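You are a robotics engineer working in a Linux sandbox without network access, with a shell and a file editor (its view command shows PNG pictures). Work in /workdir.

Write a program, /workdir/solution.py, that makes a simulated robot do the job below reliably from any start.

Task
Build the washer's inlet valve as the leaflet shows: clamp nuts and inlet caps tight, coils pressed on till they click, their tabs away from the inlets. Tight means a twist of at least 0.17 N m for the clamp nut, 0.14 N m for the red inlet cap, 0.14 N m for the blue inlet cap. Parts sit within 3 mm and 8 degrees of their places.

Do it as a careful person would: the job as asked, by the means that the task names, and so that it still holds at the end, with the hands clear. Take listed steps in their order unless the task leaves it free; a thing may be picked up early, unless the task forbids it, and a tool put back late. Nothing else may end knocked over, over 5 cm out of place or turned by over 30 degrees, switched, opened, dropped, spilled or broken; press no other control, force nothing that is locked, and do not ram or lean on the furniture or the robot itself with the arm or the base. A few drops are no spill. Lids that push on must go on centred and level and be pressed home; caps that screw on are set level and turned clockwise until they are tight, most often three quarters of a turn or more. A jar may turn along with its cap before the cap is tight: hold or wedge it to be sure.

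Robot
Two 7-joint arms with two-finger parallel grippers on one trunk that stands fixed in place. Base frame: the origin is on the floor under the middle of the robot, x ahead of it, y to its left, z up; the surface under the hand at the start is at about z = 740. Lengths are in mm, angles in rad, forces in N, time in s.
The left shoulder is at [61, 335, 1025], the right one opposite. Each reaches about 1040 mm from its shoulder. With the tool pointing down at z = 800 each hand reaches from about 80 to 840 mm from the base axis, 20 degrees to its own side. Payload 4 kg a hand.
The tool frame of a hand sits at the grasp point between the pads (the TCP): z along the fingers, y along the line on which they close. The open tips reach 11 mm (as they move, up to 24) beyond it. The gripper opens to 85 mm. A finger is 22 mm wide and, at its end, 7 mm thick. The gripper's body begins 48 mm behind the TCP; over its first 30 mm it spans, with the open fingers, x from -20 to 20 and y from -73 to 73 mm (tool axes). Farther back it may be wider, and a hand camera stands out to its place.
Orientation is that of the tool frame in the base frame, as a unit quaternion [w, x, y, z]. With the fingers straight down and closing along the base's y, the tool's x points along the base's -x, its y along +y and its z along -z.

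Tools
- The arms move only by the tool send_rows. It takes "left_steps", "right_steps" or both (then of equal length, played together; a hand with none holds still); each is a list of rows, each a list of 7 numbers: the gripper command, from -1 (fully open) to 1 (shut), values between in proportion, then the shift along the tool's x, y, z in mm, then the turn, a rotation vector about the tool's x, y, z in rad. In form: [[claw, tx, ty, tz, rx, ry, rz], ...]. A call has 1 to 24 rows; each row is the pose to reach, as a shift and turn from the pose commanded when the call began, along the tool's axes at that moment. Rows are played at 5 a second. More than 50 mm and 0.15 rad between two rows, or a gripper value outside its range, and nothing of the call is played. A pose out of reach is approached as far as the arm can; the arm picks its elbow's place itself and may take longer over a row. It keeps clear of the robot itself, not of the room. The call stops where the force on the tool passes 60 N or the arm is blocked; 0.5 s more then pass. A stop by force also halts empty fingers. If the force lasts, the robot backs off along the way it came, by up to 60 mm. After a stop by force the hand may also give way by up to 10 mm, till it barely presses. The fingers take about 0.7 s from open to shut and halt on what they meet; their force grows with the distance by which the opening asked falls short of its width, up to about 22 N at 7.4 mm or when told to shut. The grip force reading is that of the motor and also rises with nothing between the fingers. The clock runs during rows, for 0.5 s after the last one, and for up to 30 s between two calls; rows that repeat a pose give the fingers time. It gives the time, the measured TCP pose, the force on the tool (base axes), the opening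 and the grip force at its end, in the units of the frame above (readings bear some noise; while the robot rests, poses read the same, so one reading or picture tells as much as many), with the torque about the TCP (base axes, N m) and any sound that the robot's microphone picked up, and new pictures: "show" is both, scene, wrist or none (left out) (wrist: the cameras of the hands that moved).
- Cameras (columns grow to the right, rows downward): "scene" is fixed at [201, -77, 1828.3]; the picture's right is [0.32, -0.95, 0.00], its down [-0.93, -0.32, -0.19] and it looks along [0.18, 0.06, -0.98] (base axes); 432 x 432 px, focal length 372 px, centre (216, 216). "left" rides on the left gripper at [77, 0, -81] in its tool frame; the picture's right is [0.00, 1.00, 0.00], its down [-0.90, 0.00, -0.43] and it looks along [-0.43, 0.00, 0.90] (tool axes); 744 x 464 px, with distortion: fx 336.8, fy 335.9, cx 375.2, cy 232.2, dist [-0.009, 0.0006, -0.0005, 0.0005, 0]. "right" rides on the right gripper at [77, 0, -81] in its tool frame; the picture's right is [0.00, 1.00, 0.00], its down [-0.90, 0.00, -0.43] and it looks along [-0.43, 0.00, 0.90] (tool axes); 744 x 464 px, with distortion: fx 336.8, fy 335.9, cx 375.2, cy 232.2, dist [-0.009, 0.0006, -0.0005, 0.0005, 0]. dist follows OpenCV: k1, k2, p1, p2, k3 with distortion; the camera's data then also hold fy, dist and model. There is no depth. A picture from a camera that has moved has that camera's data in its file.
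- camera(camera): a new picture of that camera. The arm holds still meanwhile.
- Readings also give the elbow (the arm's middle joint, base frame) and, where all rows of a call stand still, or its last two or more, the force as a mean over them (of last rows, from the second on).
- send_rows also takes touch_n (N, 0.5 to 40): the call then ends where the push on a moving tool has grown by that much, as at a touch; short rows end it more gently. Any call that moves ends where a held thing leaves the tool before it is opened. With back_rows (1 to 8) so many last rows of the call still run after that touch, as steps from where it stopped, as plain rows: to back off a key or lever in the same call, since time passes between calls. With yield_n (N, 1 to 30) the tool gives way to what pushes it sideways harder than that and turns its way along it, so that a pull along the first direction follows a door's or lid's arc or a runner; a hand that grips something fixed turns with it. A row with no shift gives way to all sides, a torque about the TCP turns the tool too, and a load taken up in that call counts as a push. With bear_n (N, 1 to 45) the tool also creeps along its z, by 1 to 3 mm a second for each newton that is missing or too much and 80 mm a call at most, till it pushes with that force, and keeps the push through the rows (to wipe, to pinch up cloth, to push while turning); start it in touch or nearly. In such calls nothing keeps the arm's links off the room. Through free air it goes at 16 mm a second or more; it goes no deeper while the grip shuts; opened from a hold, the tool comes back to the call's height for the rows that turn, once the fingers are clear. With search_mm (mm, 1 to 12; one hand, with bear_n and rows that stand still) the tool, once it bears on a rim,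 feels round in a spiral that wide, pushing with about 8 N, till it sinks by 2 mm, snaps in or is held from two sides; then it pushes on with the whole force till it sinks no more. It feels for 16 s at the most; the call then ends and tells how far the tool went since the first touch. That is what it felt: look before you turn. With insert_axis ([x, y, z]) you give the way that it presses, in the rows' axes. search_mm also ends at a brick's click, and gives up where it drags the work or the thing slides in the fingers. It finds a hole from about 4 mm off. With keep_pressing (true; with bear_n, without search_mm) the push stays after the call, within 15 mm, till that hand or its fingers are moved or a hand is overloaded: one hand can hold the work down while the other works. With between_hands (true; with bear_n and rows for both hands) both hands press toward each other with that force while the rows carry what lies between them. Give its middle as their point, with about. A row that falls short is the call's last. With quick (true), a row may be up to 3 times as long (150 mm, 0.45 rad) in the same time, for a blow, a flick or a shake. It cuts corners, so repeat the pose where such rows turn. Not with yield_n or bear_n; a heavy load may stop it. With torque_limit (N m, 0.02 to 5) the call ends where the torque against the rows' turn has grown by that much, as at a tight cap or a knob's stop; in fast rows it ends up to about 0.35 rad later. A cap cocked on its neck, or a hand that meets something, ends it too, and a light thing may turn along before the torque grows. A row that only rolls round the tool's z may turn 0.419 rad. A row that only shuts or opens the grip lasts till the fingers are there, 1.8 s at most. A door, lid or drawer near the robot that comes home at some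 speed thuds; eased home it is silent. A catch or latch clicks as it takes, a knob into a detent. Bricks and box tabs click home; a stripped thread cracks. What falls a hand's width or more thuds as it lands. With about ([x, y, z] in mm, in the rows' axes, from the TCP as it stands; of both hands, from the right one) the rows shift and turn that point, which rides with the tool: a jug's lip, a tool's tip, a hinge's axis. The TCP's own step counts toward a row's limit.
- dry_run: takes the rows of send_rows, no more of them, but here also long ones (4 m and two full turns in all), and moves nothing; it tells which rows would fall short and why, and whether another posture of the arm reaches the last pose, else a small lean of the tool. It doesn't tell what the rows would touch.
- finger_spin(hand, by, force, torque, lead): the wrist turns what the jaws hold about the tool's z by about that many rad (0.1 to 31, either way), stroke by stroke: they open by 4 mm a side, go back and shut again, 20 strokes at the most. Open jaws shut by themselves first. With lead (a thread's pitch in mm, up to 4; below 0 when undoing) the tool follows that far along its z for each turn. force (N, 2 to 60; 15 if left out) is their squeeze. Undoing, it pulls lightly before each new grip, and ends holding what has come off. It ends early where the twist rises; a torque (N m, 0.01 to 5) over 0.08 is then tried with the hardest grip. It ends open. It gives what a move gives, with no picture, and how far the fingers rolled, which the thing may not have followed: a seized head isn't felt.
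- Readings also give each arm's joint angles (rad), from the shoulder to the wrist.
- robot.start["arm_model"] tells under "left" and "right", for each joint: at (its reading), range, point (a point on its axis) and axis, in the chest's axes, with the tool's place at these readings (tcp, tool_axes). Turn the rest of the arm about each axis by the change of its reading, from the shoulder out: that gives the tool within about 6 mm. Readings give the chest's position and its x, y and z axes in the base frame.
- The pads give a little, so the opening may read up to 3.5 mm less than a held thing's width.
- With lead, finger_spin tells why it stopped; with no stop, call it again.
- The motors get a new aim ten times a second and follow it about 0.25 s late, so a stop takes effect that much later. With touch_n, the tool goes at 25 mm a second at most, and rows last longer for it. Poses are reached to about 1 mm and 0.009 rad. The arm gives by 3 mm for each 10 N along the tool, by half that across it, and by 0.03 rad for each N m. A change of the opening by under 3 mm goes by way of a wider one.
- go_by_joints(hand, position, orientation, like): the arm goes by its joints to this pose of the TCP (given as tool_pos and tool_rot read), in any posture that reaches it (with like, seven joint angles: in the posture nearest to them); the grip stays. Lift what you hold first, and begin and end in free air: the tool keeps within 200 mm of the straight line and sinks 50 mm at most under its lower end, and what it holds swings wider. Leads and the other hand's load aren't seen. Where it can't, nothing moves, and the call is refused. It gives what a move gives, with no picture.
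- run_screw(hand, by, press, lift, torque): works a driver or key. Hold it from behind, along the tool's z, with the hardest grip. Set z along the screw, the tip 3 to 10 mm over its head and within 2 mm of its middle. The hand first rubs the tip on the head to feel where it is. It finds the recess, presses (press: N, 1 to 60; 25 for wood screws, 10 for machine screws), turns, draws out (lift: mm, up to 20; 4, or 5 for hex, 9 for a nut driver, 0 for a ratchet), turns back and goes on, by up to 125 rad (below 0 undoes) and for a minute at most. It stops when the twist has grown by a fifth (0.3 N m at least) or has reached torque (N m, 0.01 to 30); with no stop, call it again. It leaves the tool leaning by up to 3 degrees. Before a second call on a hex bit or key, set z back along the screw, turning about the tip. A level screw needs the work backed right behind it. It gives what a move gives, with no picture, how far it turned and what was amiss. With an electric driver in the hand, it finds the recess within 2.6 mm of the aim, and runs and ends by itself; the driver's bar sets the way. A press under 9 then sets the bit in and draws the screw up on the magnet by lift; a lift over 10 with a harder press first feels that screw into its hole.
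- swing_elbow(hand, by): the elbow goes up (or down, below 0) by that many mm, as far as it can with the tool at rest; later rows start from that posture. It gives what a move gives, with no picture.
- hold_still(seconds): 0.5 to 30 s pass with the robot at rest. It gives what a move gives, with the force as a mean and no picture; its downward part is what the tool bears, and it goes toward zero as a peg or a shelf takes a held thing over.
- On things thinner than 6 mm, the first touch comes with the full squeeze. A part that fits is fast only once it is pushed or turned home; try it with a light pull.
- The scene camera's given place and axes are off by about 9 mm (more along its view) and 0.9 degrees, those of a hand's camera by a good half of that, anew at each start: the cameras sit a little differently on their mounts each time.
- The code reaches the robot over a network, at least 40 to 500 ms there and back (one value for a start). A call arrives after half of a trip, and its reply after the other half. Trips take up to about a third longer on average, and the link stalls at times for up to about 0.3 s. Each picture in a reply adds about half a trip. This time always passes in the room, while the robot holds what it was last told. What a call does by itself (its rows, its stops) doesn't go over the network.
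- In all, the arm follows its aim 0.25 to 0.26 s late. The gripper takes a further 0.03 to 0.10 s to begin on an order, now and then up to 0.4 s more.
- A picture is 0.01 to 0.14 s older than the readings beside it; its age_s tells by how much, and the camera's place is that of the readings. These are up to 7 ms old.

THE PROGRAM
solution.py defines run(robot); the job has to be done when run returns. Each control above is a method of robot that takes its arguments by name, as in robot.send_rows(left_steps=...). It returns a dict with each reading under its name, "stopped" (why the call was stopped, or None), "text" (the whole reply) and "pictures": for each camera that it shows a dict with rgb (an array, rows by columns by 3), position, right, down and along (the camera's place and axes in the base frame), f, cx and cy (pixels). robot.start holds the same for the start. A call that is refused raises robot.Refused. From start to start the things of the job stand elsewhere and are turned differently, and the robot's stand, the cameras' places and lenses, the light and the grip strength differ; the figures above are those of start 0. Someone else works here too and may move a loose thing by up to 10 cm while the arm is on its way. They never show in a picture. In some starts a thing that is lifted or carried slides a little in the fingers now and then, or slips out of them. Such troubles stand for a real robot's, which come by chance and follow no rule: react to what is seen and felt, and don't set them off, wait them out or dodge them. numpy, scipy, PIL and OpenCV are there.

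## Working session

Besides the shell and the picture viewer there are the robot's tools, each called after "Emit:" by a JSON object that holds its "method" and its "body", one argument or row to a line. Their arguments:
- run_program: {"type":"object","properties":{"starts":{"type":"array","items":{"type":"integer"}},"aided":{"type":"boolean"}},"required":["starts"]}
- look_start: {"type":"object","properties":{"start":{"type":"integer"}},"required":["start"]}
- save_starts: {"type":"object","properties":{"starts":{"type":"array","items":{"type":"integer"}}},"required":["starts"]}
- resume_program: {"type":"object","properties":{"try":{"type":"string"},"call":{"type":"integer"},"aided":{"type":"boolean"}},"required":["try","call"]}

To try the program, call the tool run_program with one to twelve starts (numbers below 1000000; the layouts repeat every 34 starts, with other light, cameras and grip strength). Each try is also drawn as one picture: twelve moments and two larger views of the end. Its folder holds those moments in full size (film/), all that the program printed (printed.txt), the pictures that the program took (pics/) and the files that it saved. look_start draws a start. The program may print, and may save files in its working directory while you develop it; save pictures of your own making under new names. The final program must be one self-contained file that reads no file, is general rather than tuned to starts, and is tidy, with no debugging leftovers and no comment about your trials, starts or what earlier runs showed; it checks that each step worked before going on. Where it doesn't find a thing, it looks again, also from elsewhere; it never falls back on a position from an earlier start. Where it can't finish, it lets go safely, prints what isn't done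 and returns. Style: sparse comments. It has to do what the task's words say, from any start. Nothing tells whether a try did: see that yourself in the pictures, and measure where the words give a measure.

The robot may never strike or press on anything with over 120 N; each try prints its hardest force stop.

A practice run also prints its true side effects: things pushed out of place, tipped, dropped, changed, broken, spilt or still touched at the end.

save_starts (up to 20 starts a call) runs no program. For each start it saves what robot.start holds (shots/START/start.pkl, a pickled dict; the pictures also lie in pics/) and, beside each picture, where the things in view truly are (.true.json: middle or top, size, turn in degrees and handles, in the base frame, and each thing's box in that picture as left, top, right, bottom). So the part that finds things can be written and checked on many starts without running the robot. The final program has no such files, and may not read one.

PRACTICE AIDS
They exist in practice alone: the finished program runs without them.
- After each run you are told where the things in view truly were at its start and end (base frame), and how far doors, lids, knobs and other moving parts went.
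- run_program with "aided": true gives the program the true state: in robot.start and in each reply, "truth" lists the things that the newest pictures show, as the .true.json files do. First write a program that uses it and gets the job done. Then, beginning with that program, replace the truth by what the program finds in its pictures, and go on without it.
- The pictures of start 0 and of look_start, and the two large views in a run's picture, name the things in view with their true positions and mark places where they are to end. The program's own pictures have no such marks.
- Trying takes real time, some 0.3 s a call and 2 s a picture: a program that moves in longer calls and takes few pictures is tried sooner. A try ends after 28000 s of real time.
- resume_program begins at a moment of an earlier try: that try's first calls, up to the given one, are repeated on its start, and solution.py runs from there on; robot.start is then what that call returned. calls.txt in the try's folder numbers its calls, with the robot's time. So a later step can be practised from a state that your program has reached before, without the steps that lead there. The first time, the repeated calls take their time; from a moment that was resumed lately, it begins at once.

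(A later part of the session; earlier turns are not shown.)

```bash
cd /workdir/dev && cat clues.py
```

```text
from view import *  #DEV
from parts import *  #DEV


# ---------------------------------------------------------------- what stands out from the table

TONES = np.float32([[1 / 3, 1 / 3, 1 / 3], [1, 0, -1], [-0.5, 1, -0.5]])
GROUND_TONE = {MAT: (0.0, -0.29, 0.015), TABLE: (0.08, 0.02, 0.035)}
# Lightness and its spread, hue, saturation and its spread, and the spread across the hue.
COLOURS = {RED: (-0.55, 0.5, -25, 0.85, 0.3, 0.1), GREEN: (-0.6, 0.5, 108, 0.45, 0.15, 0.14),
           BLUE: (-0.5, 0.5, 182, 0.8, 0.2, 0.045), YELLOW: (0.03, 0.25, 20.5, 1.2, 0.3, 0.04),
           BRASS: (-0.25, 0.45, 17.7, 0.9, 0.33, 0.04), CREAM: (0.28, 0.28, 15.5, 0.32, 0.08, 0.025),
           WHITE: (0.52, 0.2, 30, 0.02, 0.07, 0.025), BLACK: (-1.0, 0.36, 0, 0.0, 0.14, 0.035),
           STEEL: (0.38, 0.25, 0, 0.01, 0.1, 0.03), MIRROR: (-0.15, 0.4, 0, -0.1, 0.2, 0.035)}
COVERED, SEAM = WHITE, WOOD


def level_ground(points):
    """What shows at some points of the table top's plane."""
    x, y = points[..., 0], points[..., 1]
    return np.select([(x < TABLE_FRONT) | (y > TABLE_LEFT), (x > 330) | (y < np.maximum(-520, 0.93 * x - 655))],
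                     [FLOOR, COVERED], TABLE)


def half_rays(view):
    shape = view.size[1] // 2, view.size[0] // 2
    return view.rays(lattice(*map(np.arange, shape))[:, ::-1] * 2 + 0.5), shape


def backdrop(view, things):
    """For every other pixel, the ground that should show there."""
    eye, (rays, shape) = view.pose.p, half_rays(view)
    depth = (TABLE_Z - eye[2]) / np.minimum(rays[:, 2], -1e-3)
    label = level_ground(eye + depth[:, None] * rays)
    for solids, pose in things:
        o, d = pose.local(eye), rays @ pose.R
        corners = np.vstack([solid.edges(o, 6)[0] for solid in solids])
        near = np.flatnonzero(Box(*zip(corners.min(0) - 1, corners.max(0) + 1), 0).cast(o, d)[0] < np.inf)
        t, material = cast(solids, o, d[near])
        hit = t < depth[near]
        label[near[hit]], depth[near[hit]] = material[hit], t[hit]
    label = np.uint8(label.reshape(shape))
    covered = cv2.dilate(np.uint8((label < SLATE) | (view.free[::2, ::2] == 0)), np.ones((3, 3), np.uint8))
    label[cv2.morphologyEx(label, cv2.MORPH_GRADIENT, np.ones((3, 3), np.uint8)) > 0] = SEAM
    label[covered > 0] = COVERED
    return label


def tones(rgb):
    return np.log(rgb + np.float32(12)) @ TONES.T


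def smooth(image, weight, sigma):
    small = cv2.resize(np.dstack([image * weight[..., None], weight]), None, fx=0.25, fy=0.25, interpolation=cv2.INTER_AREA)
    total = sum(share * blurred(small, sigma * k / 4) for k, share in ((1, 1), (3, 0.03), (12, 1e-3)))
    total += 1e-5 * small.mean((0, 1))
    return cv2.resize(total[..., :3] / np.maximum(total[..., 3:], 1e-12), image.shape[1::-1])


def bell(tone, centre, spreads):
    return np.exp(-0.5 * (((tone - np.float32(centre)) / np.float32(spreads)) ** 2).sum(-1))


def study(view, leaflet):
    """Notes the ground in a view, and the light and colour cast that its bare stretches tell."""
    label = backdrop(view, [(BOARD, Pose()), (RINGS, Pose()), (VALVE, Pose()), (LEAFLET_RIM, leaflet)])
    excess = tones(cv2.resize(view.rgb, label.shape[::-1], interpolation=cv2.INTER_AREA))
    for material, own in GROUND_TONE.items():
        excess[label == material] -= np.float32(own)
    bare = np.float32(label >= MAT) + np.float32(1e-4)
    light = np.median(excess[bare >= bare.max()], 0)
    for sigma, spreads in ((40, (0.3, 0.06, 0.04)), (20, (0.15, 0.05, 0.03)), (10, (0.1, 0.04, 0.025))):
        weight = bare * (bell(excess, light, spreads) + 1e-6)
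        light = smooth(excess, weight, sigma)
    for material in (MAT, TABLE):
        own = weight * (label == material)
        if own.sum() > 200:
            light[label == material] = smooth(excess, own, 8)[label == material]
    view.label, view.light = label, np.float16(light)
    view.slate = np.median((excess - light)[label == SLATE], 0) if (label == SLATE).any() else np.zeros(3)
    return view


def covered(view, parts):
    """The view, with what known parts hide left out of its ground."""
    view = copy.copy(view)
    view.label = view.label.copy()
    for part in parts:
        for piece in part.kind.pieces:
            corners = cv2.convexHull(np.int32(np.rint(view.project(part.pose(piece)).clip(-4000, 4000) / 2)))
            cv2.fillConvexPoly(view.label, corners, COVERED)
            cv2.polylines(view.label, [corners], True, COVERED, 2)
    return view


def evidence(tone, label, slate, materials, scale):
    """For each material: 1 where a pixel looks like it, -1 where like the ground, 0 where neither or unknown."""
    bare = np.zeros(label.shape, np.float32)
    for material, own in GROUND_TONE.items():
        here = label == material
        bare[here] = (4 * bell(tone[here], own, (0.06, 0.035, 0.025)) +
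                      0.7 * bell(tone[here], np.add(own, (-0.15, 0.01, 0)), (0.22, 0.05, 0.025)))
    bare[label == SLATE] = 3 * bell(tone[label == SLATE], slate - (0.1, 0, 0), (0.25, 0.07, 0.03))
    bare[label == SEAM] = 1.5 * bell(tone[label == SEAM], (0, 0.05, 0.04), (0.3, 0.25, 0.05))
    bare[label == FLOOR] = 1.3 * bell(tone[label == FLOOR], (-0.75, 0.12, 0.005), (0.6, 0.17, 0.03))

    def shown(material):
        lightness = np.ascontiguousarray(tone[..., 0])
        if material == LID:
            slope = np.hypot(*np.gradient(blurred(lightness, scale))) * scale
            colour = np.max([shown(RED), shown(BLUE), 0.8 * shown(STEEL)], 0)
            return colour + 0.5 * colour.clip(0) * np.tanh((0.012 - slope) / 0.005)
        if material == GLINT:
            plain, glint = (label != COVERED) & (label != SEAM), 0
            for region in (np.float32(plain & side) + 1e-4 for side in (label == FLOOR, label != FLOOR)):
                around = blurred(lightness * region, 3 * scale) / blurred(region, 3 * scale)
                glint += blurred((lightness - around).clip(0) * region, scale)
            return np.tanh((glint * bell(tone[..., 1:], (-0.05, 0.01), (0.3, 0.08)) - 0.025) / 0.04) * plain
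        light, light_spread, hue, saturation, *spreads = COLOURS[material]
        like = bell(tone @ np.float32(turn(X * np.radians(hue))), (light, saturation, 0), (light_spread, *spreads)) ** 0.7
        return ((like - bare) / (like + bare + 0.06)).clip(-0.4 if material == MIRROR else -1) * (label != COVERED)
    return np.array([shown(material) for material in materials])


def ridges(tone, label, scale):
    """For six directions: how clear an edge runs that way."""
    tone = blurred(tone, 0.7)
    gx, gy = (cv2.Sobel(tone, -1, *order, scale=scale / 8) for order in ((1, 0), (0, 1)))
    maps = np.array([np.linalg.norm(gy * np.cos(a) - gx * np.sin(a), axis=2) for a in np.radians(np.arange(0, 180, 30))])
    usual = blurred(np.float32(maps.max(0)), 3 * scale)
    return np.tanh((maps - 0.5 * maps.max(0) - 0.4 * usual - 0.003) / (0.3 * usual + 0.01)).clip(-0.4) * (label != COVERED) * (label != SEAM)


# ---------------------------------------------------------------- finding parts

def clearance(points):
    """Signed distance to the table, the board and the valve's base."""
    distance = points[..., 2] - TABLE_Z
    for box in (BOARD[0], VALVE[0]):
        out = np.abs(points - (box.low + box.high) / 2) - (box.high - box.low) / 2
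        distance = np.minimum(distance, np.linalg.norm(out.clip(0), axis=-1) + out.max(-1).clip(max=0))
    return distance


DISC = np.array([spot for spot in lattice(*[np.arange(-3, 4) / 5] * 2, [0]) if spot @ spot < 0.45])
ALL_TURNS = np.array([spin(137.508 * i) @ turn(Y * np.arccos(z)) for i, z in enumerate(np.linspace(1, -1, 400))])


class Site:
    """What some views show about one spot, for trying poses of parts against."""

    def __init__(self, views, centre, radius=46.0, size=116):
        self.size = size
        ring = centre + radius / 3 * np.array([X, Y, -X, -Y, Z, 0 * Z])
        merit = [view.sees(ring).mean() ** 2 / np.linalg.norm(view.pose.p - centre) for view in views]
        self.views = [views[i] for i in np.argsort(merit)[::-1][:6] if merit[i] > max(0.3 * max(merit), 1 / 1500)]
        self.centre, self.cameras, self.maps, self.known = centre, [], [], []
        self.scale = self.size / 2 / radius
        grid = lattice(*[np.arange(self.size) - self.size / 2 + 0.5] * 2, [0])[:, [1, 0, 2]] / self.scale
        for view in self.views:
            R = along_axis(unit(centre - view.pose.p))
            uv = np.float32(view.project(centre + grid @ R.T)).reshape(self.size, self.size, 2)
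            label = cv2.remap(view.label, uv / 2 - 0.25, None, cv2.INTER_NEAREST, borderValue=COVERED)
            tone = tones(sample(view.rgb, uv)) - sample(np.float32(view.light), uv / 2 - 0.25)
            maps = np.vstack([evidence(tone, label, view.slate, range(SLATE), self.scale), ridges(tone, label, self.scale)])
            self.maps.append(np.float32([blurred(m, 0.8) for m in maps]))
            self.known.append(label != COVERED)
            self.cameras.append((Pose(view.pose.p, R), float(self.scale * np.linalg.norm(centre - view.pose.p))))

    def read(self, index, rows, centres, Rs):
        """What one view tells of sample rows at many poses, and where in it they fall."""
        camera, f = self.cameras[index]
        A = np.float32(np.swapaxes(Rs, 1, 2) @ camera.R)
        q = rows[..., :3] @ A + np.float32(camera.local(centres))[:, None]
        u, v = ((q[..., i] / q[..., 2] * f + self.size / 2).astype(np.int32).clip(0, self.size - 1) for i in (0, 1))
        layer, half = rows[..., 6].astype(np.int32), rows.shape[1] // 2
        t = rows[:, half:, 3:6] @ A
        layer[:, half:] = SLATE + (np.arctan2(t[..., 1], t[..., 0]) * (6 / np.pi) + 6.5).astype(np.int32) % 6
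        return (self.maps[index].take((layer * self.size + v) * self.size + u) * rows[..., 7]).sum(1), (v, u)

    def scores(self, kind, centres, Rs):
        total = 0
        for index, (camera, _) in enumerate(self.cameras):
            eye = unit(np.einsum('pi,pij->pj', camera.p - centres, Rs))
            step = 6 if kind.turned else 15
            polar = step * np.rint(np.degrees(np.arccos(eye[:, 2].clip(-1, 1))) / step)
            azimuth = 0 if kind.turned else 30 * np.rint(np.degrees(np.arctan2(eye[:, 1], eye[:, 0])) / 30) % 360
            sides, which = np.unique(polar * 360 + azimuth, return_inverse=True)
            rows = np.array([kind.look(*divmod(side, 360)) for side in sides])[which]
            total += self.read(index, rows, centres, along_axis(Rs[:, :, 2], camera.p - centres) if kind.turned else Rs)[0]
        return total

    def polish(self, kind, centre, R, spread):
        def poses(x):
            return centre + x[:, :3], R @ Rotation.from_rotvec(np.radians(x[:, 3:])).as_matrix()
        x, score = climb(lambda x: grounded(kind, self.scores(kind, *poses(x)), *poses(x)), np.zeros(6), spread, 5, 48)
        return score, *(a[0] for a in poses(x[None]))

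    def judge(self, kind, pose, reaches=(3, 2)):
        """The part at about this pose, fitted to its edges and scored closely."""
        pose = refine(kind, pose, self.views, reaches)[0]
        # A long edge looks much like a lying plunger, but goes on beyond its ends.
        shifts = (0, 26, -26) if kind is PLUNGER and abs(pose.axis[2]) < 0.6 else (0,)
        place, total, most = (pose(kind.middle + np.outer(shifts, Z)), np.array([pose.R for _ in shifts])), 0, 20
        for index, view in enumerate(self.views):
            rows = np.tile(kind.samples(pose.local(view.pose.p), 400, 400), (len(shifts), 1, 1))
            score, pixels = self.read(index, rows, *place)
            total, most = total + score, most + self.known[index][pixels][0] @ rows[0, :, 7]
        total = grounded(kind, total - total[1:].max(initial=0), *place)[0]
        return Part(kind, pose, total / len(self.views), total / most)

    def search(self, kind):
        """The part of this kind that fits best here."""
        axes = [(0, 0), (180, 0)] + [(tilt, yaw) for tilt in (25, 50, 75, 90, 107, 140) for yaw in range(0, 360, 30)]
        turns = np.array([spin(yaw) @ turn(Y * np.radians(tilt)) for tilt, yaw in axes])
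        lift = -((kind.hull - kind.middle) @ turns[:, 2].T).min(0)
        spots = self.centre + DISC * kind.radius
        spots[:, 2] = ground(spots)
        spots = np.vstack([spots, spots[spots[:, 2] > spots[:, 2].min()] * [1, 1, 0] + spots[:, 2].min() * Z])
        rough = np.array([self.scores(kind.body, spots + h * Z, np.tile(R, (len(spots), 1, 1))) for R, h in zip(turns, lift)])
        spread = np.array([2, 2, 2.5, 8, 8, 0])
        found = [self.polish(kind.body, spots[rough[i].argmax()] + lift[i] * Z, turns[i], spread)
                 for i in sorted({0, *distinct(turns, rough.max(1), 3)})]
        centre = max(found, key=lambda f: f[0])[1]
        rough = self.scores(kind.body, np.tile(centre, (len(ALL_TURNS), 1)), ALL_TURNS)
        found += [self.polish(kind.body, centre, ALL_TURNS[i], spread * 0.7) for i in distinct(ALL_TURNS, rough, 4)]
        scores, centres, turns = map(np.array, zip(*found))
        best = max((self.judge(kind.body, centred(kind, centres[i], turns[i])) for i in {0, *distinct(turns, scores, 3, 12)}),
                   key=lambda part: part.score)
        parts = [best] if kind.turned else []
        for flip in (DOWN,) if kind.turned else (DOWN, np.eye(3)):
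            rolls = np.array([best.pose.R @ flip @ spin(roll) for roll in range(0, 1 if kind.turned else 360, 10)])
            R = rolls[self.scores(kind, np.tile(best.centre, (len(rolls), 1)), rolls).argmax()]
            parts.append(self.judge(kind, centred(kind, *self.polish(kind, best.centre, R, spread / 3)[1:])))
        parts.sort(key=lambda part: -part.score)
        parts[0].lead = parts[0].score - parts[1].score
        return parts[0]


def distinct(turns, scores, count, apart=35):
    chosen = []
    for i in np.argsort(-scores):
        if len(chosen) < count and all(angle(turns[i, :, 2], turns[j, :, 2]) > apart for j in chosen):
            chosen.append(i)
    return chosen


def centred(kind, centre, R):
    return Pose(centre - R @ kind.middle, R)


def settled(part):
    """The part, stood exactly upright if it is nearly so and has nothing to lean on."""
    kind, R = part.kind, part.pose.R
    if kind is PLUNGER and R[2, 2] < 0:
        R = R @ DOWN
    tilt, levels = angle(R[:, 2], Z), ground(part.pose(kind.hull))
    if tilt < (12 if np.ptp(levels) == 0 else 4):
        R = spin(heading(R[:, 0]))
    part.pose = centred(kind, part.centre, R)
    if R[2, 2] > 0.9999 and abs(part.pose.p[2] - ground(part.pose.p)) < 3:
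        part.pose.p[2] = ground(part.pose.p) - kind.hull[:, 2].min()
    part.centre = part.pose(kind.middle)
    return part


def grounded(kind, scores, centres, Rs):
    """Scores, less a share for parts that hover over the ground or sink into it."""
    gap = clearance(centres[:, None] + (kind.hull - kind.middle) @ np.swapaxes(Rs, 1, 2)).min(1)
    return scores - np.abs(scores) * 0.03 * (np.abs(gap) - 1).clip(0, 15)


def votes(views, spots, colours):
    """For each colour: how well the views agree that something of it is at each spot."""
    total, count = np.zeros((len(colours),) + spots.shape[:-1], np.float32), np.zeros(spots.shape[:-1], np.float32)
    for view in views:
        tone = tones(cv2.resize(view.rgb, view.label.shape[::-1], interpolation=cv2.INTER_AREA)) - view.light
        uv = np.float32(view.project(spots) / 2 - 0.25)
        weight = np.float32(220 / np.linalg.norm(spots - view.pose.p, axis=-1)) ** 2
        count += weight * sample(np.float32(view.label != COVERED), uv)
        for layer, image in zip(total, evidence(tone, view.label, view.slate, colours, 0.7)):
            layer += weight * sample(blurred(np.float32(image), 0.8), uv)
    return dict(zip(colours, (total - 0.3) / (count + 0.5)))


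def refine(kind, pose, views, reaches, screens=(), pivot=None, firmness=None):
    """Fits a part's edges to those in the views by moving it about a pivot. Also gives the share that fits."""
    views, share = [view for view in views if view.sees(pose(kind.skin)).mean() > 0.1], 0.0
    firmness = np.array(firmness or (1, 1, 1, 0.1, 0.1, 1e6 if kind.turned else 0.1))
    for reach in reaches if views else ():
        edges = [Edges(view, kind.solids, pose, reach, 1 + kind.radius / 30, screens) for view in views]
        about = pivot or pose @ Pose(kind.middle)
        own = about.inverse() @ pose

        def misses(x):
            return np.concatenate([e.misses(about.nudged(x) @ own) for e in edges])
        weights = np.concatenate([e.weight for e in edges])
        x = least_squares(misses, np.zeros(6), weights, reach / 3, firmness)
        pose, share = about.nudged(x) @ own, weights @ np.exp(-0.5 * misses(x) ** 2) / sum(e.worth.sum() for e in edges)
    return pose, share


def tab_turn(view, pose):
    """By how many degrees a coil's brass spades are turned from where this pose has them; None if they do not show."""
    aside, y, x, z = lattice((-1.6, 0, 1.6), (-4.35, 4.35), np.arange(20, 27), np.arange(15, 21)).T
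    yaws = np.arange(-45, 45.1, 0.5)
    tone = np.log(sample(view.rgb, view.project(pose(placed(np.c_[x, y + aside, z], np.outer(yaws, Z), 0)))) + np.float32(12))
    yellow = (tone[..., :2].min(-1) - tone[..., 2]).clip(0).reshape(len(yaws), 3, 2, -1).mean(-1)
    each = yellow[:, 1] - (yellow[:, 0] + yellow[:, 2]) / 2
    score = each.mean(1) + each.min(1)
    best = yaws[score.argmax()]
    return best if score.max() > 1.8 * score[np.abs(yaws - best) > 7].max() + 0.02 else None


def in_hand(view, kind, held):
    """The pose of a part between the pads, given where it was: it may have slid, tipped or been caught off centre."""
    def fit(start, free, doubt):
        pose, share = refine(kind, view.tool @ start, [view], (4, 2), pivot=view.tool @ Pose(start(kind.middle)),
                             firmness=[0.3 if i in free else 1e6 for i in range(6)])
        pose = view.tool.inverse() @ pose
        return pose, share - doubt - 0.008 * np.linalg.norm(pose(kind.middle) - middle)
    middle = held(kind.middle)
    if kind is PLATE:
        return max((fit(held.moved(z * Z), (0, 2, 4), 0) for z in (0, 3)), key=lambda f: f[1])
    tipped = [fit(centred(kind, middle + z * Z, turn(Y * np.radians(tilt)) @ held.R), (2, 4), 0.12)
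              for z in (0, 4) for tilt in (-18, -8, 8, 18)]
    pose, share = max([fit(held.moved(z * Z), [2], 0) for z in range(-4, 11, 2)]
                      + [fit(held.moved(x * X), [0], 0.1) for x in (-6, -3, 3, 6)]
                      + [f for f in tipped if angle(f[0].axis, held.axis) > 5], key=lambda f: f[1])
    # Along the line of sight the picture tells little: all but a clear slide downward is likelier a shift sideways.
    slide, sight = (pose(kind.middle) - middle)[2], middle - CAMERA.p
    if slide < 2.1 and angle(pose.axis, held.axis) < 5:
        pose = pose.moved(-sight / sight[2] * slide)
        pose = pose.moved(-np.clip(0.35 * (pose(kind.middle) - middle), -0.5, 0.5))
    return pose, share


def plate_at(views, spots, vote):
    """The plate, from the largest patch of steel."""
    count, labels, stats, _ = cv2.connectedComponentsWithStats(cv2.morphologyEx(
        np.uint8(vote > 0.1), cv2.MORPH_CLOSE, np.ones((5, 5), np.uint8)))
    if count < 2:
        return []
    patch = spots[labels == 1 + stats[1:, cv2.CC_STAT_AREA].argmax()]
    centre = patch.mean(0)
    R = along_axis(Z, np.cross(np.linalg.eigh(np.cov((patch - centre).T * [[1], [1], [0]] + 1e-3 * np.eye(3, len(patch))))[1][:, 2], Z))
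    site = Site(views, centre, 150, 208)
    found = [site.polish(PLATE, centre * [1, 1, 0] + z * Z, R @ turn(Y * np.radians(tilt)), (5, 8, 4, 1.5, 8, 2))
             for tilt, z in ((0, 6), (0, -6), (18, 1), (-18, 1), (180, 6))]
    _, centre, R = site.polish(PLATE, *max(found, key=lambda f: f[0])[1:], (1.5, 2, 2, 0.5, 4, 0.6))
    return [site.judge(PLATE, centred(PLATE, centre, R), (4, 3, 2))]


def locate(views, wanted, known=()):
    """The best few parts of each wanted kind (kind: count) that the views show, but for the known ones."""
    spots = lattice(np.arange(-235, 240, 2.5), np.arange(-480, 438, 2.5), [0]).reshape(190, -1, 3)
    spots[..., 2] = ground(spots)
    layers = np.float32([spots + height * Z for height in (5, 12, 24)])
    found, fresh = [], list(known)
    for stage in ([PLATE], KINDS[1:7], KINDS[7:10], [PLUNGER]):
        views = [covered(view, fresh) for view in views]
        kinds, fresh, guesses = [kind for kind in stage if wanted.get(kind)], [], []
        vote = votes(views, layers, list({kind.colour for kind in kinds})) if kinds else {}
        for kind in kinds:
            best = vote[kind.colour].max(0)
            if kind is PLATE:
                guesses += plate_at(views, spots, best)
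                continue
            best = blurred(best, 0.5 if kind is PLUNGER else 2)
            peaks = np.flatnonzero((best == cv2.dilate(best, np.ones((9, 9), np.uint8))) & (best > (-0.3 if kind is PLUNGER else -0.15)))
            for peak in peaks[np.argsort(-best.flat[peaks])][:wanted[kind] + (6 if kind is PLUNGER else 3)]:
                site = Site(views, spots.reshape(-1, 3)[peak] + kind.middle)
                if site.views:
                    guesses.append(site.search(kind))
        for part in sorted(guesses, key=lambda part: -part.score):
            part.why = 'full' if sum(other.kind is part.kind for other in fresh) >= wanted[part.kind] else 'overlap' if any(  #DEV
                np.linalg.norm(other.centre - part.centre) < 18 for other in fresh) else 'weak'  #DEV
            REJECTS.append(part)  #DEV
            if (part.fit > (0.05 if part.kind is PLUNGER else 0.12) and level_ground(part.centre + 3 * X) == TABLE
                    and sum(other.kind is part.kind for other in fresh) < wanted[part.kind]
                    and all(np.linalg.norm(other.centre - part.centre) > 18 for other in fresh)):
                fresh.append(part)
        found += fresh
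    return found
REJECTS = []  #DEV
```

```bash
cd /workdir/dev && cat arm.py room.py log.py
```

```text
from view import *  #DEV


# ---------------------------------------------------------------- arms

UPPER_ARM, FOREARM, WRIST = 420.9, 314.4, 309.4


def facing(yaw, pitch=0.0):
    """Tool axes: fingers down, camera on the robot's side at yaw 0; pitch lowers the camera."""
    return spin(yaw) @ turn(-Y * np.radians(pitch)) @ DOWN


def lean_and_yaw(R):
    lean = unit(np.array([R[1, 2], -R[0, 2], 0])) * np.arccos(np.clip(-R[2, 2], -1, 1))
    return lean, heading(-(turn(-lean) @ R)[:, 0])


class Arm:
    """One arm. Its poses are told in self.frame, which becomes the valve's once that is found."""

    def __init__(self, robot, name):
        self.robot, self.name = robot, name
        self.side = 1 if name == 'left' else -1
        chest = Pose(robot.start['chest position'], np.array(robot.start['chest axes']).T)
        self.shoulder = self.shoulder_in_base = chest(robot.start['arm_model'][name]['point'][1])
        self.frame, self.mount, self.sightings = Pose(), CAMERA, []
        self.opening, self.heard, self.denied, self.first_views = 85.0, '', [], []
        self.note(robot.start)

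    def note(self, reply):
        def read(key):
            return np.array(reply[f'{self.name}_{key}'], float)
        self.reading = Pose(read('tool_pos'), Rotation.from_quat(np.roll(read('tool_rot'), -1)).as_matrix())
        self.pose = self.frame.inverse() @ self.reading
        self.force, self.gap, self.joints = read('contact_force'), float(read('finger_gap')), read('joint angles')
        self.heard += str(reply.get('heard') or '')
        return reply

    def reframe(self, change):
        self.frame, self.pose = self.frame @ change, change.inverse() @ self.pose
        self.shoulder = self.frame.local(self.shoulder_in_base)

    def situate(self, view):
        """The camera's given place is steadier than the tool's reading, but is offset in the base's and the tool's axes."""
        pairs, tool = self.sightings[:17], view.given @ CAMERA.inverse()
        offsets = np.linalg.lstsq(np.vstack([np.c_[np.eye(3), seen.R] for seen, _ in pairs] + [0.15 * np.eye(6)]),
                                  np.concatenate([seen.p - read.p for seen, read in pairs] + [np.zeros(6)]), rcond=None)[0]
        tool = tool.moved(-offsets[:3] - tool.R @ offsets[3:])
        return view.place(self.frame.inverse() @ tool, self.mount, 16 if self.mount is CAMERA else 3)

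    def look(self, picture=None):
        view = View(picture or self.robot.camera(camera=self.name)['pictures'][self.name], self.gap)
        self.sightings.append((view.given @ CAMERA.inverse(), self.reading))
        self.pose = self.situate(view).tool
        return view

    def posture(self, pose):
        """Joint angles that give this pose with the elbow up, or None beyond the arm's length."""
        wrist = pose.p - WRIST * pose.axis - self.shoulder
        span = np.linalg.norm(wrist)
        if not 262 < span < UPPER_ARM + FOREARM - 8:
            return None
        lift = np.arccos(wrist[2] / span) - np.arccos((UPPER_ARM ** 2 + span ** 2 - FOREARM ** 2) / (2 * UPPER_ARM * span))
        bend = np.arccos((span ** 2 - UPPER_ARM ** 2 - FOREARM ** 2) / (2 * UPPER_ARM * FOREARM))
        R = (spin(heading(wrist)) @ turn(Y * (lift + bend))).T @ pose.R
        k = 1 if R[0, 2] >= 0 else -1
        return np.array([-self.side * np.radians(heading(self.frame.R @ wrist)), lift, 0, bend,
                         self.side * np.arctan2(k * R[1, 2], k * R[0, 2]), k * np.arccos(np.clip(R[2, 2], -1, 1)),
                         self.side * np.arctan2(k * R[2, 1], -k * R[2, 0]) % (2 * np.pi) - np.pi])

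    def bearing(self, pose):
        return heading(pose.p - WRIST * pose.axis - self.shoulder)

    def roll(self, pose):
        """Where the pose lies in the wrist's one turn, 0 to 360 degrees."""
        return self.side * (lean_and_yaw(pose.R)[1] - self.bearing(pose)) % 360

    def reaches(self, pose):
        """Whether a pose lies within the joints' ranges, clear of the trunk, and far from those that were denied."""
        joints, wrist = self.posture(pose), self.frame(pose.p - WRIST * pose.axis)
        return (joints is not None and abs(joints[5]) < 1.95 and abs(joints[0]) < 1.6 and 12 < self.roll(pose) < 348
                and wrist[0] > 112 and np.hypot(*(wrist - self.shoulder_in_base * [1, -1, 1])[:2]) > 160
                and not any(np.hypot(*(pose.p - other.p)[:2]) < 40 and (pose.R * other.R).sum() > 2.96 for other in self.denied))

    def effort(self, pose):
        """A cost that grows toward the limits of the joints and toward a straight wrist."""
        joints = self.posture(pose)
        return (max(0, abs(joints[5]) - 1.5) * 6 + max(0, 0.45 - abs(joints[5])) * 12 + max(0, 0.8 - joints[3]) * 5
                + max(0, joints[3] - 2.2) * 6 + abs(joints[4]) + max(0, abs(self.roll(pose) - 180) - 130) / 20)

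    def path(self, start, goal, step=45.0, swing=0.135):
        ends = [np.r_[e.p, lean_and_yaw(e.R)[0], np.radians(self.bearing(e) + self.side * self.roll(e))]
                for e in (start, goal)]
        if abs(ends[1][6] - ends[0][6]) > 6:
            ends[1][6] -= 2 * np.pi * np.sign(ends[1][6] - ends[0][6])
        change = ends[1] - ends[0]
        count = max(np.linalg.norm(change[:3]) / step, (np.linalg.norm(change[3:6]) + abs(change[6])) / swing, 1)
        return [Pose(x[:3], turn(x[3:6]) @ turn(Z * x[6]) @ DOWN)
                for x in np.linspace(*ends, int(np.ceil(count)) + 1)[1:]]

    def rows(self, start, poses):
        rows, last = [], np.zeros(3)
        for pose in poses:
            vector = turn_between(start.R, pose.R)
            last = min(vector, vector - 2 * np.pi * unit(vector), key=lambda v: np.linalg.norm(v - last))
            rows.append([1 - 2 * float(self.opening) / 85, *start.local(pose.p).tolist(), *last.tolist()])
        return {f'{self.name}_steps': rows}

    def can_play(self, poses):
        few = poses[::-(len(poses) // 20 + 1)][::-1]
        try:
            return 'fall short' not in self.robot.dry_run(**self.rows(self.pose, few))['text']
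        except self.robot.Refused:
            return False

    def play(self, poses, **options):
        start, reply = self.pose, None
        for i in range(0, len(poses), 22):
            reply = self.note(self.robot.send_rows(**self.rows(start, poses[i:i + 22]), **options))
            if reply['stopped']:
                break
            start = poses[i:i + 22][-1]
        return reply

    def go(self, goal, step=45.0, **options):
        return self.play(self.path(self.pose, goal, step), **options)

    def settle(self, goal):
        for _ in range(3):
            if np.linalg.norm(goal.p - self.pose.p) > 0.3 or np.linalg.norm(turn_between(goal.R, self.pose.R)) > 0.005:
                self.go(goal, 10, touch_n=6)

    def grip(self, opening):
        self.opening = np.clip(opening, 0, 85)
        return self.play([self.pose])

    def twist(self, by, lead, **options):
        reply = self.note(self.robot.finger_spin(hand=self.name, by=by, lead=lead, **options))
        self.opening = min(self.gap, 85)
        return abs(float(reply.get('fingers rolled') or 0)), reply['stopped'] or ''

    def winding(self):
        """How far the joints have strayed from the plain posture."""
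        like = self.posture(self.pose)
        return 0 if like is None or abs(like[5]) < 0.4 else np.abs(like - self.joints)[:6].max()

    def straighten(self):
        """Brings the elbow up and unwinds the joints, the tool ending where it is."""
        if self.winding() > 0.6:
            rotation = np.roll(Rotation.from_matrix(self.reading.R).as_quat(), 1)
            with contextlib.suppress(self.robot.Refused):
                self.note(self.robot.go_by_joints(hand=self.name, position=self.reading.p.tolist(),
                                                  orientation=rotation.tolist(), like=self.posture(self.pose).tolist()))
from arm import *  #DEV


# ---------------------------------------------------------------- keeping clear

CELL, CORNER, CELLS = 2.0, np.array([-340.0, -620.0]), (410, 620)
LOOSE_TOP = 46.0


def crate(xs, ys, zs, step):
    """Points on the faces of a box."""
    axes = [np.linspace(*ends, int((ends[1] - ends[0]) / step) + 2) for ends in (xs, ys, zs)]
    points = lattice(*axes)
    return points[((points == points[0]) | (points == points[-1])).any(1)]


@functools.lru_cache(64)
def hand_points(narrow, wide):
    """Points on the fingers while they close from one gap to the other, and on the rest of the hand."""
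    y, tip = wide / 2, tip_reach(narrow)
    fingers = np.vstack([crate((-11, 11), (narrow / 2, y + 7), (tip - 12, tip), 4),
                         crate((-11, 11), (y + 2, y + 13), (tip - 38, tip - 6), 6)])
    links = np.vstack([crate((-20, 20), (y, y + 31), (tip - 52, tip - 38), 12), crate((-20, 20), (0, 73), (-90, -62), 14)])
    barrel = np.array([(r * np.cos(a), r * np.sin(a), z) for a in np.radians(np.arange(0, 360, 24))
                       for r, z in ((25, -50), (38, -100), (40, -130), (46, -170), (46, -220), (50, -270), (55, -330))])
    rest = [links, links * [1, -1, 1], barrel, crate((-54, -30), (-19, 19), (-122, -82), 14),
            crate((66, 101), (-14, 14), (-115, -78), 14), crate((38, 78), (-46, 46), (-172, -150), 20)]
    return np.vstack([fingers, fingers * [1, -1, 1]]), np.vstack(rest)


def cells(points):
    index = np.clip(np.rint((points[..., :2] - CORNER) / CELL).astype(int), 0, np.array(CELLS) - 1)
    return index[..., 0], index[..., 1]


def stamp(heights, solids, pose, radius):
    """Raises a height map to the top of some solids."""
    low, high = cells(pose.p - radius), cells(pose.p + radius)
    window = heights[low[0]:high[0] + 1, low[1]:high[1] + 1]
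    spots = CORNER + CELL * lattice(np.arange(low[0], high[0] + 1), np.arange(low[1], high[1] + 1))
    eye = pose.p + 3e4 * Z
    rays = unit(np.c_[spots, np.zeros(len(spots))] - eye)
    depth = np.concatenate([cast(solids, pose.local(eye), rays[i:i + 8000] @ pose.R)[0] for i in range(0, len(rays), 8000)])
    np.maximum(window, (eye[2] + depth * rays[:, 2]).reshape(window.shape), out=window)


def fixed_heights(leaflet):
    heights = np.full(CELLS, TABLE_Z, np.float32)
    stamp(heights, BOARD + RINGS, Pose(), 360)
    stamp(heights, VALVE, Pose(), 125)
    if leaflet:
        stamp(heights, LEAFLET, leaflet, 340)
    else:
        heights[:] = np.maximum(heights, (1.73 * (CORNER[0] + CELL * np.arange(CELLS[0]) - 130))[:, None].clip(max=260))
    return heights


class Room:
    """How high things stand around the valve, widened by several margins."""

    def __init__(self, heights):
        self.maps = {margin: cv2.dilate(heights, cv2.getStructuringElement(cv2.MORPH_ELLIPSE, (margin + 1,) * 2))
                     for margin in (0, 2, 4, 8)}
        self.maps[16] = np.maximum(cv2.dilate(heights, np.ones((17, 17), np.uint8)), LOOSE_TOP)
        self.bare = CELL * cv2.distanceTransform(np.uint8(np.abs(heights) < 0.5), cv2.DIST_L2, 3)

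    def above(self, points, margin):
        return (points[..., 2] - self.maps[margin][cells(points)]).min()

    def spare(self, pose, narrow, wide):
        """The widest margin that the hand keeps at a pose; below 0 if it would touch something."""
        fingers, rest = (pose(points) for points in hand_points(round(narrow), round(wide)))
        if self.above(rest, 4) < 4:
            return -1
        for margin in (8, 4, 2, 0):
            if self.above(fingers, margin) > 0.6:
                return min(margin, 8 if self.above(rest, 8) > 10 else 2)
        return -1

    def headroom(self, pose, gap, load=()):
        """The height of the hand and its load over all that may stand beneath."""
        fingers, rest = hand_points(round(gap), round(gap))
        return self.above(pose(np.vstack([fingers[::5], rest, *load])), 16)

    def route(self, arm, goal, load=()):
        """Poses that lead up, across and down to the goal, or None."""
        gap = min(max(arm.opening, arm.gap), 85)
        start = arm.pose
        ends = [end.moved(Z * max(0, 14 - self.headroom(end, gap, load))) for end in (start, goal)]
        for draw, lift in ((0, 0), (0, 25), (0, 50), (60, 30), (0, 90), (120, 60), (-80, 60), (-160, 120), (60, 160)):
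            stops = [ends[0], ends[1]]
            if lift:
                direct = arm.path(*ends, step=20)
                stops[1:1] = [pose.moved(lift * Z + draw * unit((arm.shoulder - pose.p) * [1, 1, 0]))
                              for pose in (direct[len(direct) // 5], direct[len(direct) * 4 // 5])]
            legs = list(zip(stops, stops[1:]))
            checks = [pose for leg in legs for pose in arm.path(*leg, step=20)]
            if all(self.headroom(pose, gap, load) > 10 for pose in checks) and all(
                    arm.posture(pose) is not None for pose in checks):
                poses = [pose for leg in legs for pose in arm.path(*leg)]
                if ends[0].p[2] > start.p[2]:
                    poses = arm.path(start, ends[0], 20) + [ends[0]] + poses
                if ends[1].p[2] > goal.p[2]:
                    poses += [ends[1]] * 2 + arm.path(ends[1], goal, 15)
                if arm.can_play(poses):
                    return poses
        return None
import pickle, time, resource, os  #LOG
np.set_printoptions(precision=1, suppress=True, linewidth=200)  #LOG
class Spy:  #LOG
    truth, calls, clock, last = [], 0, 0, None  #LOG
    def __init__(self, robot): self.r = robot  #LOG
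    def __getattr__(self, name):  #LOG
        a = getattr(self.r, name)  #LOG
        if name in ('start', 'Refused'): return a  #LOG
        def call(**k):  #LOG
            Spy.calls += 1; r = a(**k); Spy.truth = r.get('truth') or Spy.truth; Spy.clock = r.get('time', Spy.clock); Spy.last = r  #LOG
            if r.get('stopped') and 'by as much as was asked' not in r['stopped'] or r.get('heard'): log('   !', name, r.get('stopped'), r.get('heard'))  #LOG
            return r  #LOG
        return call  #LOG
def log(*a):  #LOG
    with open('log.txt', 'a') as f: print('%d %.0f' % (Spy.calls, Spy.clock), ' '.join(' '.join('%.2f' % x if isinstance(x, float) else str(x) for x in a).split()), file=f)  #LOG
def tell(part):  #LOG
    return '%s %s tilt %.0f sc %.0f fit %.2f lead %.0f' % (part.kind.name, part.centre, angle(part.pose.axis, Z), part.score, part.fit, part.lead)  #LOG
def true(arm, kind, pose):  #LOG
    c = pose(kind.middle + (6 * X if kind in COILS else 0)); ts = [t for t in Spy.truth if t['name'].split()[-1] == kind.name.split()[-1]]  #LOG
    if not ts: return ''  #LOG
    t = min(ts, key=lambda t: np.linalg.norm(arm.frame.local(t['centre']) - c))  #LOG
    return 'TRUE-est %s tilt %s' % (arm.frame.local(t['centre']) - c, t['tilt'])  #LOG
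def dump(tag, views=(), **k):  #LOG
    pack = lambda x: (x.p, x.R) if isinstance(x, Pose) else KINDS.index(x) if isinstance(x, Kind) else (KINDS.index(x.kind), x.pose.p, x.pose.R) if isinstance(x, Part) else [pack(y) for y in x] if isinstance(x, list) else x  #LOG
    V = [dict(png=cv2.imencode('.png', v.rgb)[1], f=v.f, c=v.c, gap=v.gap, tool=pack(v.tool), mount=pack(v.tool.inverse() @ v.pose)) for v in views]  #LOG
    with open('dump.pkl', 'ab') as f: pickle.dump(dict(tag=tag, call=Spy.calls, views=V, truth=Spy.truth, **{a: pack(b) for a, b in k.items()}), f)  #LOG
```

```bash
cd /workdir/dev && cat plan.py
```

```text
from room import *  #DEV
from clues import *  #DEV


# ---------------------------------------------------------------- planning

MOST_LEAN = 64
PAD_SPOTS = lattice(np.arange(-15, 15.1, 1.5), [0], np.arange(-24, 10, 1.5))


class Move:
    """A way to take a part: tool is the TCP's pose and width the part's there.

    rest is the tilt at which it is to be set down on the mat, or None if it goes straight to its seat.
    """

    def __init__(self, arm, part, tool, width, opening, rest=None):
        self.arm, self.part, self.tool, self.width, self.opening, self.rest = arm, part, tool, width, opening, rest
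        self.held = tool.inverse() @ part.pose


def way_up(tool):
    """The steepest direction in which the open fingers slide off what is between them."""
    return unit(Z - tool.R[2, 1] * tool.R[:, 1])


def breadth(kind, held):
    return 2 * np.abs(held(kind.hull)[:, 1]).max()


def clear_opening(arm, room, kind, tool, held, width):
    """The opening with which the hand best gets to a pose, and a cost for how tight that is."""
    if not (arm.reaches(tool) and arm.reaches(tool.moved(80 * way_up(tool)))):
        return 0, np.inf
    passing = held(kind.skin) - np.arange(0, 50, 7)[:, None, None] * (way_up(tool) @ tool.R)
    passing = passing[(np.abs(passing[..., 0]) < 14) & (passing[..., 2] < tip_reach(width) + 2.5)]
    options = [(0, np.inf)]
    for extra in (14, 10, 7, 4):
        opening = min(85, 2 * np.abs(passing[:, 1]).max(initial=width / 2) + extra)
        margin = min(room.spare(tool.moved(h * way_up(tool)), width, opening) for h in (0, 20))
        if margin >= 0:
            options.append((opening, 1.5 * max(0, 5 - margin) + 40 / extra))
        if margin >= 4:
            break
    return min(options, key=lambda option: option[1])


def seat_tools(arm, room, seat, held, width):
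    """(cost, pose) for each pose of the tool that puts the held part on its seat, best first."""
    options = []
    for yaw in range(0, 360, 15 if seat.kind.turned else 180 if seat.kind is PLATE else 360):
        tool = seat.pose @ Pose(R=spin(yaw)) @ held.inverse()
        if arm.reaches(tool) and arm.reaches(tool.moved(60 * Z)):
            margin = room.spare(tool.moved(Z), width, width + 6)
            options.append((abs(arm.roll(tool) - 180) / 45 - min(margin, 4) + 20 * (margin < 0), tool))
    return sorted(options, key=lambda option: option[0])


def strain(arm, tool):
    """A cost for working far across the body, and for changing the hand's place or turn."""
    return (max(0, -arm.side * tool.p[1]) / 40 + min(np.linalg.norm(tool.p - arm.pose.p), 300) / 300
            + min(np.linalg.norm(turn_between(arm.pose.R, tool.R)), 0.5) * 2)


def top_holds(kind):
    """(cost, pose of the tool in the part's frame) for each hold from above. A coil's tab faces the camera."""
    radius, _, top = kind.bands[0]
    if kind is PLATE:
        holds = [(yaw, shift, abs(shift) / 4) for yaw in (90, 270) for shift in (0, 12, -12, 24, -24)]
    elif kind.turned:
        holds = [(yaw, 0, 0) for yaw in range(0, 360, 15)]
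    else:
        holds = [(180 + skew, 0, abs(skew) / 4) for skew in (0, 8, -8, 16, -16, 24, -24)]
    return [(cost + rise, Pose((0, shift, kind.tips + rise + tip_reach(2 * radius)), facing(yaw)))
            for rise in (0, 2.5, 5, 6.5) if kind.tips + rise < top - 3.3 for yaw, shift, cost in holds]


def takers(arms, room, seat):
    """The arms that can put a part on this seat."""
    return [arm for arm in arms if seat_tools(arm, room, seat, top_holds(seat.kind)[0][1].inverse(), 0)]


def direct_move(arms, room, part, seat):
    """The best hold from above with which an upright part can go straight to its seat."""
    kind, width, options = part.kind, 2 * part.kind.bands[0][0], []
    for arm in takers(arms, room, seat) if angle(part.pose.axis, Z) < (25 if kind is PLATE else 1) else ():
        for cost, hold in top_holds(kind):
            tool = part.pose @ hold
            if arm.reaches(tool):
                options.append((cost + strain(arm, tool) + arm.effort(tool), arm, tool, hold.inverse()))
    best, move = np.inf, None
    for cost, arm, tool, held in sorted(options, key=lambda option: option[0]):
        if cost < best:
            opening, tightness = clear_opening(arm, room, kind, tool, held, width)
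            if cost + tightness < best and (kind.turned or any(
                    option[0] < 10 for option in seat_tools(arm, room, seat, held, width))):
                best, move = cost + tightness, Move(arm, part, tool, width, opening)
    return move


def viewpoints(arm, room, target, distances):
    """Poses from which the arm's camera looks straight at a spot."""
    poses = [Pose(target, facing(yaw, pitch)) @ Pose(-CAMERA.p - distance * CAMERA.axis)
             for distance in distances for yaw in range(0, 360, 30) for pitch in (-25, -5, 15, 28)]
    return [pose for pose in poses if arm.reaches(pose) and arm.effort(pose) < 4 and room.headroom(pose, 85) > 14]


def pad_places(kind, R):
    """Rows (place of the TCP, width, cost) of the holds that the pads can take with tool axes R, in the part's frame."""
    rows, skin = [], kind.skin @ R
    for radius, low, high in kind.bands:
        tip, heights = tip_reach(2 * radius), np.linspace(low, high, 24)
        line = heights[:, None] * R[2]
        places = line.mean(0) - PAD_SPOTS - tip * Z
        q = line - places[:, None]
        on_pad = (np.abs(q[..., 0]) < 11) & (q[..., 2] < tip)
        overlap = on_pad.mean(1) * (high - low)
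        off_middle = np.abs(on_pad @ heights / np.maximum(on_pad.sum(1), 1) - kind.middle[2])
        q = skin[np.abs(skin[:, 1]) > radius + 0.3] - places[:, None]
        good = (overlap > 4.4) & ~((np.abs(q[..., 0]) < 13) & (q[..., 2] < tip + 2)).any(1)
        cost = 40 / np.clip(overlap, 1, 14) + off_middle / 6 + np.abs(PAD_SPOTS[:, 0]) / 20
        rows.append(np.c_[places @ R.T, np.full(len(places), 2 * radius), cost][good])
    return np.vstack(rows)


def resting(kind, held, tilt):
    """The tool's pose that rests the held part at this tilt on level ground, its middle over the origin."""
    pitch = np.degrees(np.arctan2(held.axis[0], -held.axis[2]))
    pitch = min(((pitch + sign * tilt + 180) % 360 - 180 for sign in (1, -1)), key=abs)
    R = facing(0, -pitch)
    return Pose(-(R @ held(kind.middle)) * [1, 1, 0] - (held(kind.hull) @ R[2]).min() * Z, R)


def rests(room, move, takers):
    """Poses of the tool that set the held part down on bare mat within reach of a taker, best first."""
    arm, kind, held = move.arm, move.part.kind, move.held
    spots = lattice(np.arange(-170, 81, 15), np.arange(-330, 331, 15), [0])
    free = room.bare[cells(spots)]
    span = np.min([np.linalg.norm((spots - taker.shoulder)[:, :2], axis=1) for taker in takers], 0)
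    cost = np.linalg.norm(spots - move.part.centre, axis=1) / 12 - np.minimum(free, 55) + (span - 600).clip(0) / 3
    tool = resting(kind, held, move.rest or 0)
    for spot in [spots[i] for i in np.argsort(cost) if free[i] > min(kind.radius, 22) + 10 and span[i] < 690][:80]:
        tools = [pose for pose in (Pose(spot, spin(yaw)) @ tool for yaw in range(0, 360, 30)) if arm.reaches(pose)]
        for pose in sorted(tools, key=arm.effort):
            if (room.above((pose @ held)(kind.skin), 8) > -1 and arm.reaches(pose.moved(80 * Z))
                    and room.spare(pose, move.width, min(85, breadth(kind, held) + 10)) >= 4):
                yield pose


def side_moves(arms, room, part, tilt):
    """Moves, best first, that take a part as it lies and let it be set down at a tilt."""
    kind, options = part.kind, []
    level = heading(part.pose.R[2]) if angle(part.pose.axis, Z) > 1 else 0
    for yaw, pitch in lattice(level + np.arange(0, 360, 11.25), np.arange(-180, 180, 7.5)):
        R = facing(yaw, pitch)
        world = part.pose.R @ R
        down = resting(kind, Pose(R=R.T), tilt)
        leans = np.array([angle(world[:, 2], -Z), angle(down.axis, -Z)])
        if leans.max() > MOST_LEAN or abs(world[2, 1]) > 0.6:
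            continue
        rows = pad_places(kind, R)
        y, tip = rows[:, 3:4] / 2, tip_reach(rows[:, 3:4])
        ends = lattice((-11, 0, 11), (-1, 1), (0, 7, 14))
        corners = np.stack(np.broadcast_arrays(ends[:, 0], ends[:, 1] * (y + ends[:, 2]), tip), -1) @ R.T + rows[:, None, :3]
        points = part.pose(corners)
        good = ((points[..., 2] - room.maps[2][cells(points)]).min(1) > 1.0) & (down(corners @ R)[..., 2].min(1) > 2.0)
        if good.any():
            *place, width, cost = rows[good][rows[good, 4].argmin()]
            cost += ((leans / 35) ** 2).sum() + 8 * abs(world[2, 1])
            if tilt and kind in COILS:  # A tab that lies sideways is in the way of the next hold.
                rise = 90 - angle(down.R @ R[0], Z)
                cost += 0.8 * min(abs(rise + 28), max(0, 65 - rise))
            options.append((cost, Pose(place, R), width))
    moves = []
    for cost, hold, width in options:
        for arm in arms:
            tool = part.pose @ hold
            opening, tightness = clear_opening(arm, room, kind, tool, hold.inverse(), width)
            if opening:
                moves.append((cost + tightness + strain(arm, tool) + arm.effort(tool),
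                              Move(arm, part, tool, width, opening, tilt)))
    return [move for _, move in sorted(moves, key=lambda option: option[0])]


def good_rests(arms, room, move, seat):
    """Where to set the part down so that it can go on from there: to its seat, or from its side to its foot."""
    kind = move.part.kind
    for tool in itertools.islice(rests(room, move, seat and not move.rest and takers(arms, room, seat) or arms), 120):
        part = Part(kind, tool @ move.held)
        if move.rest:
            ahead = Pose(part.centre + 8 * Z, facing(heading(part.pose.axis) + 180, kind.lying / 2)).nudged((0, 0, -22, 0, 0, 0))
            good = any(arm.reaches(pose) and arm.effort(pose) < 2 and room.spare(pose, 10, 50) >= 2
                       for arm in arms for pose in (ahead, ahead @ Pose(R=spin(180))))
        else:
            good = not seat or direct_move(arms, room, part, seat)
        if good:
            yield tool


def best_move(arms, room, part, seat=None):
    """The next move that brings a part nearer to its seat; with no seat, one that gets it out of the way."""
    move = seat and direct_move(arms, room, part, seat)
    for tilt in () if move else (0, part.kind.lying):
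        for option in side_moves(arms, room, part, tilt)[:10]:
            if next(good_rests(arms, room, option, seat), None):
                return option
    return move
```

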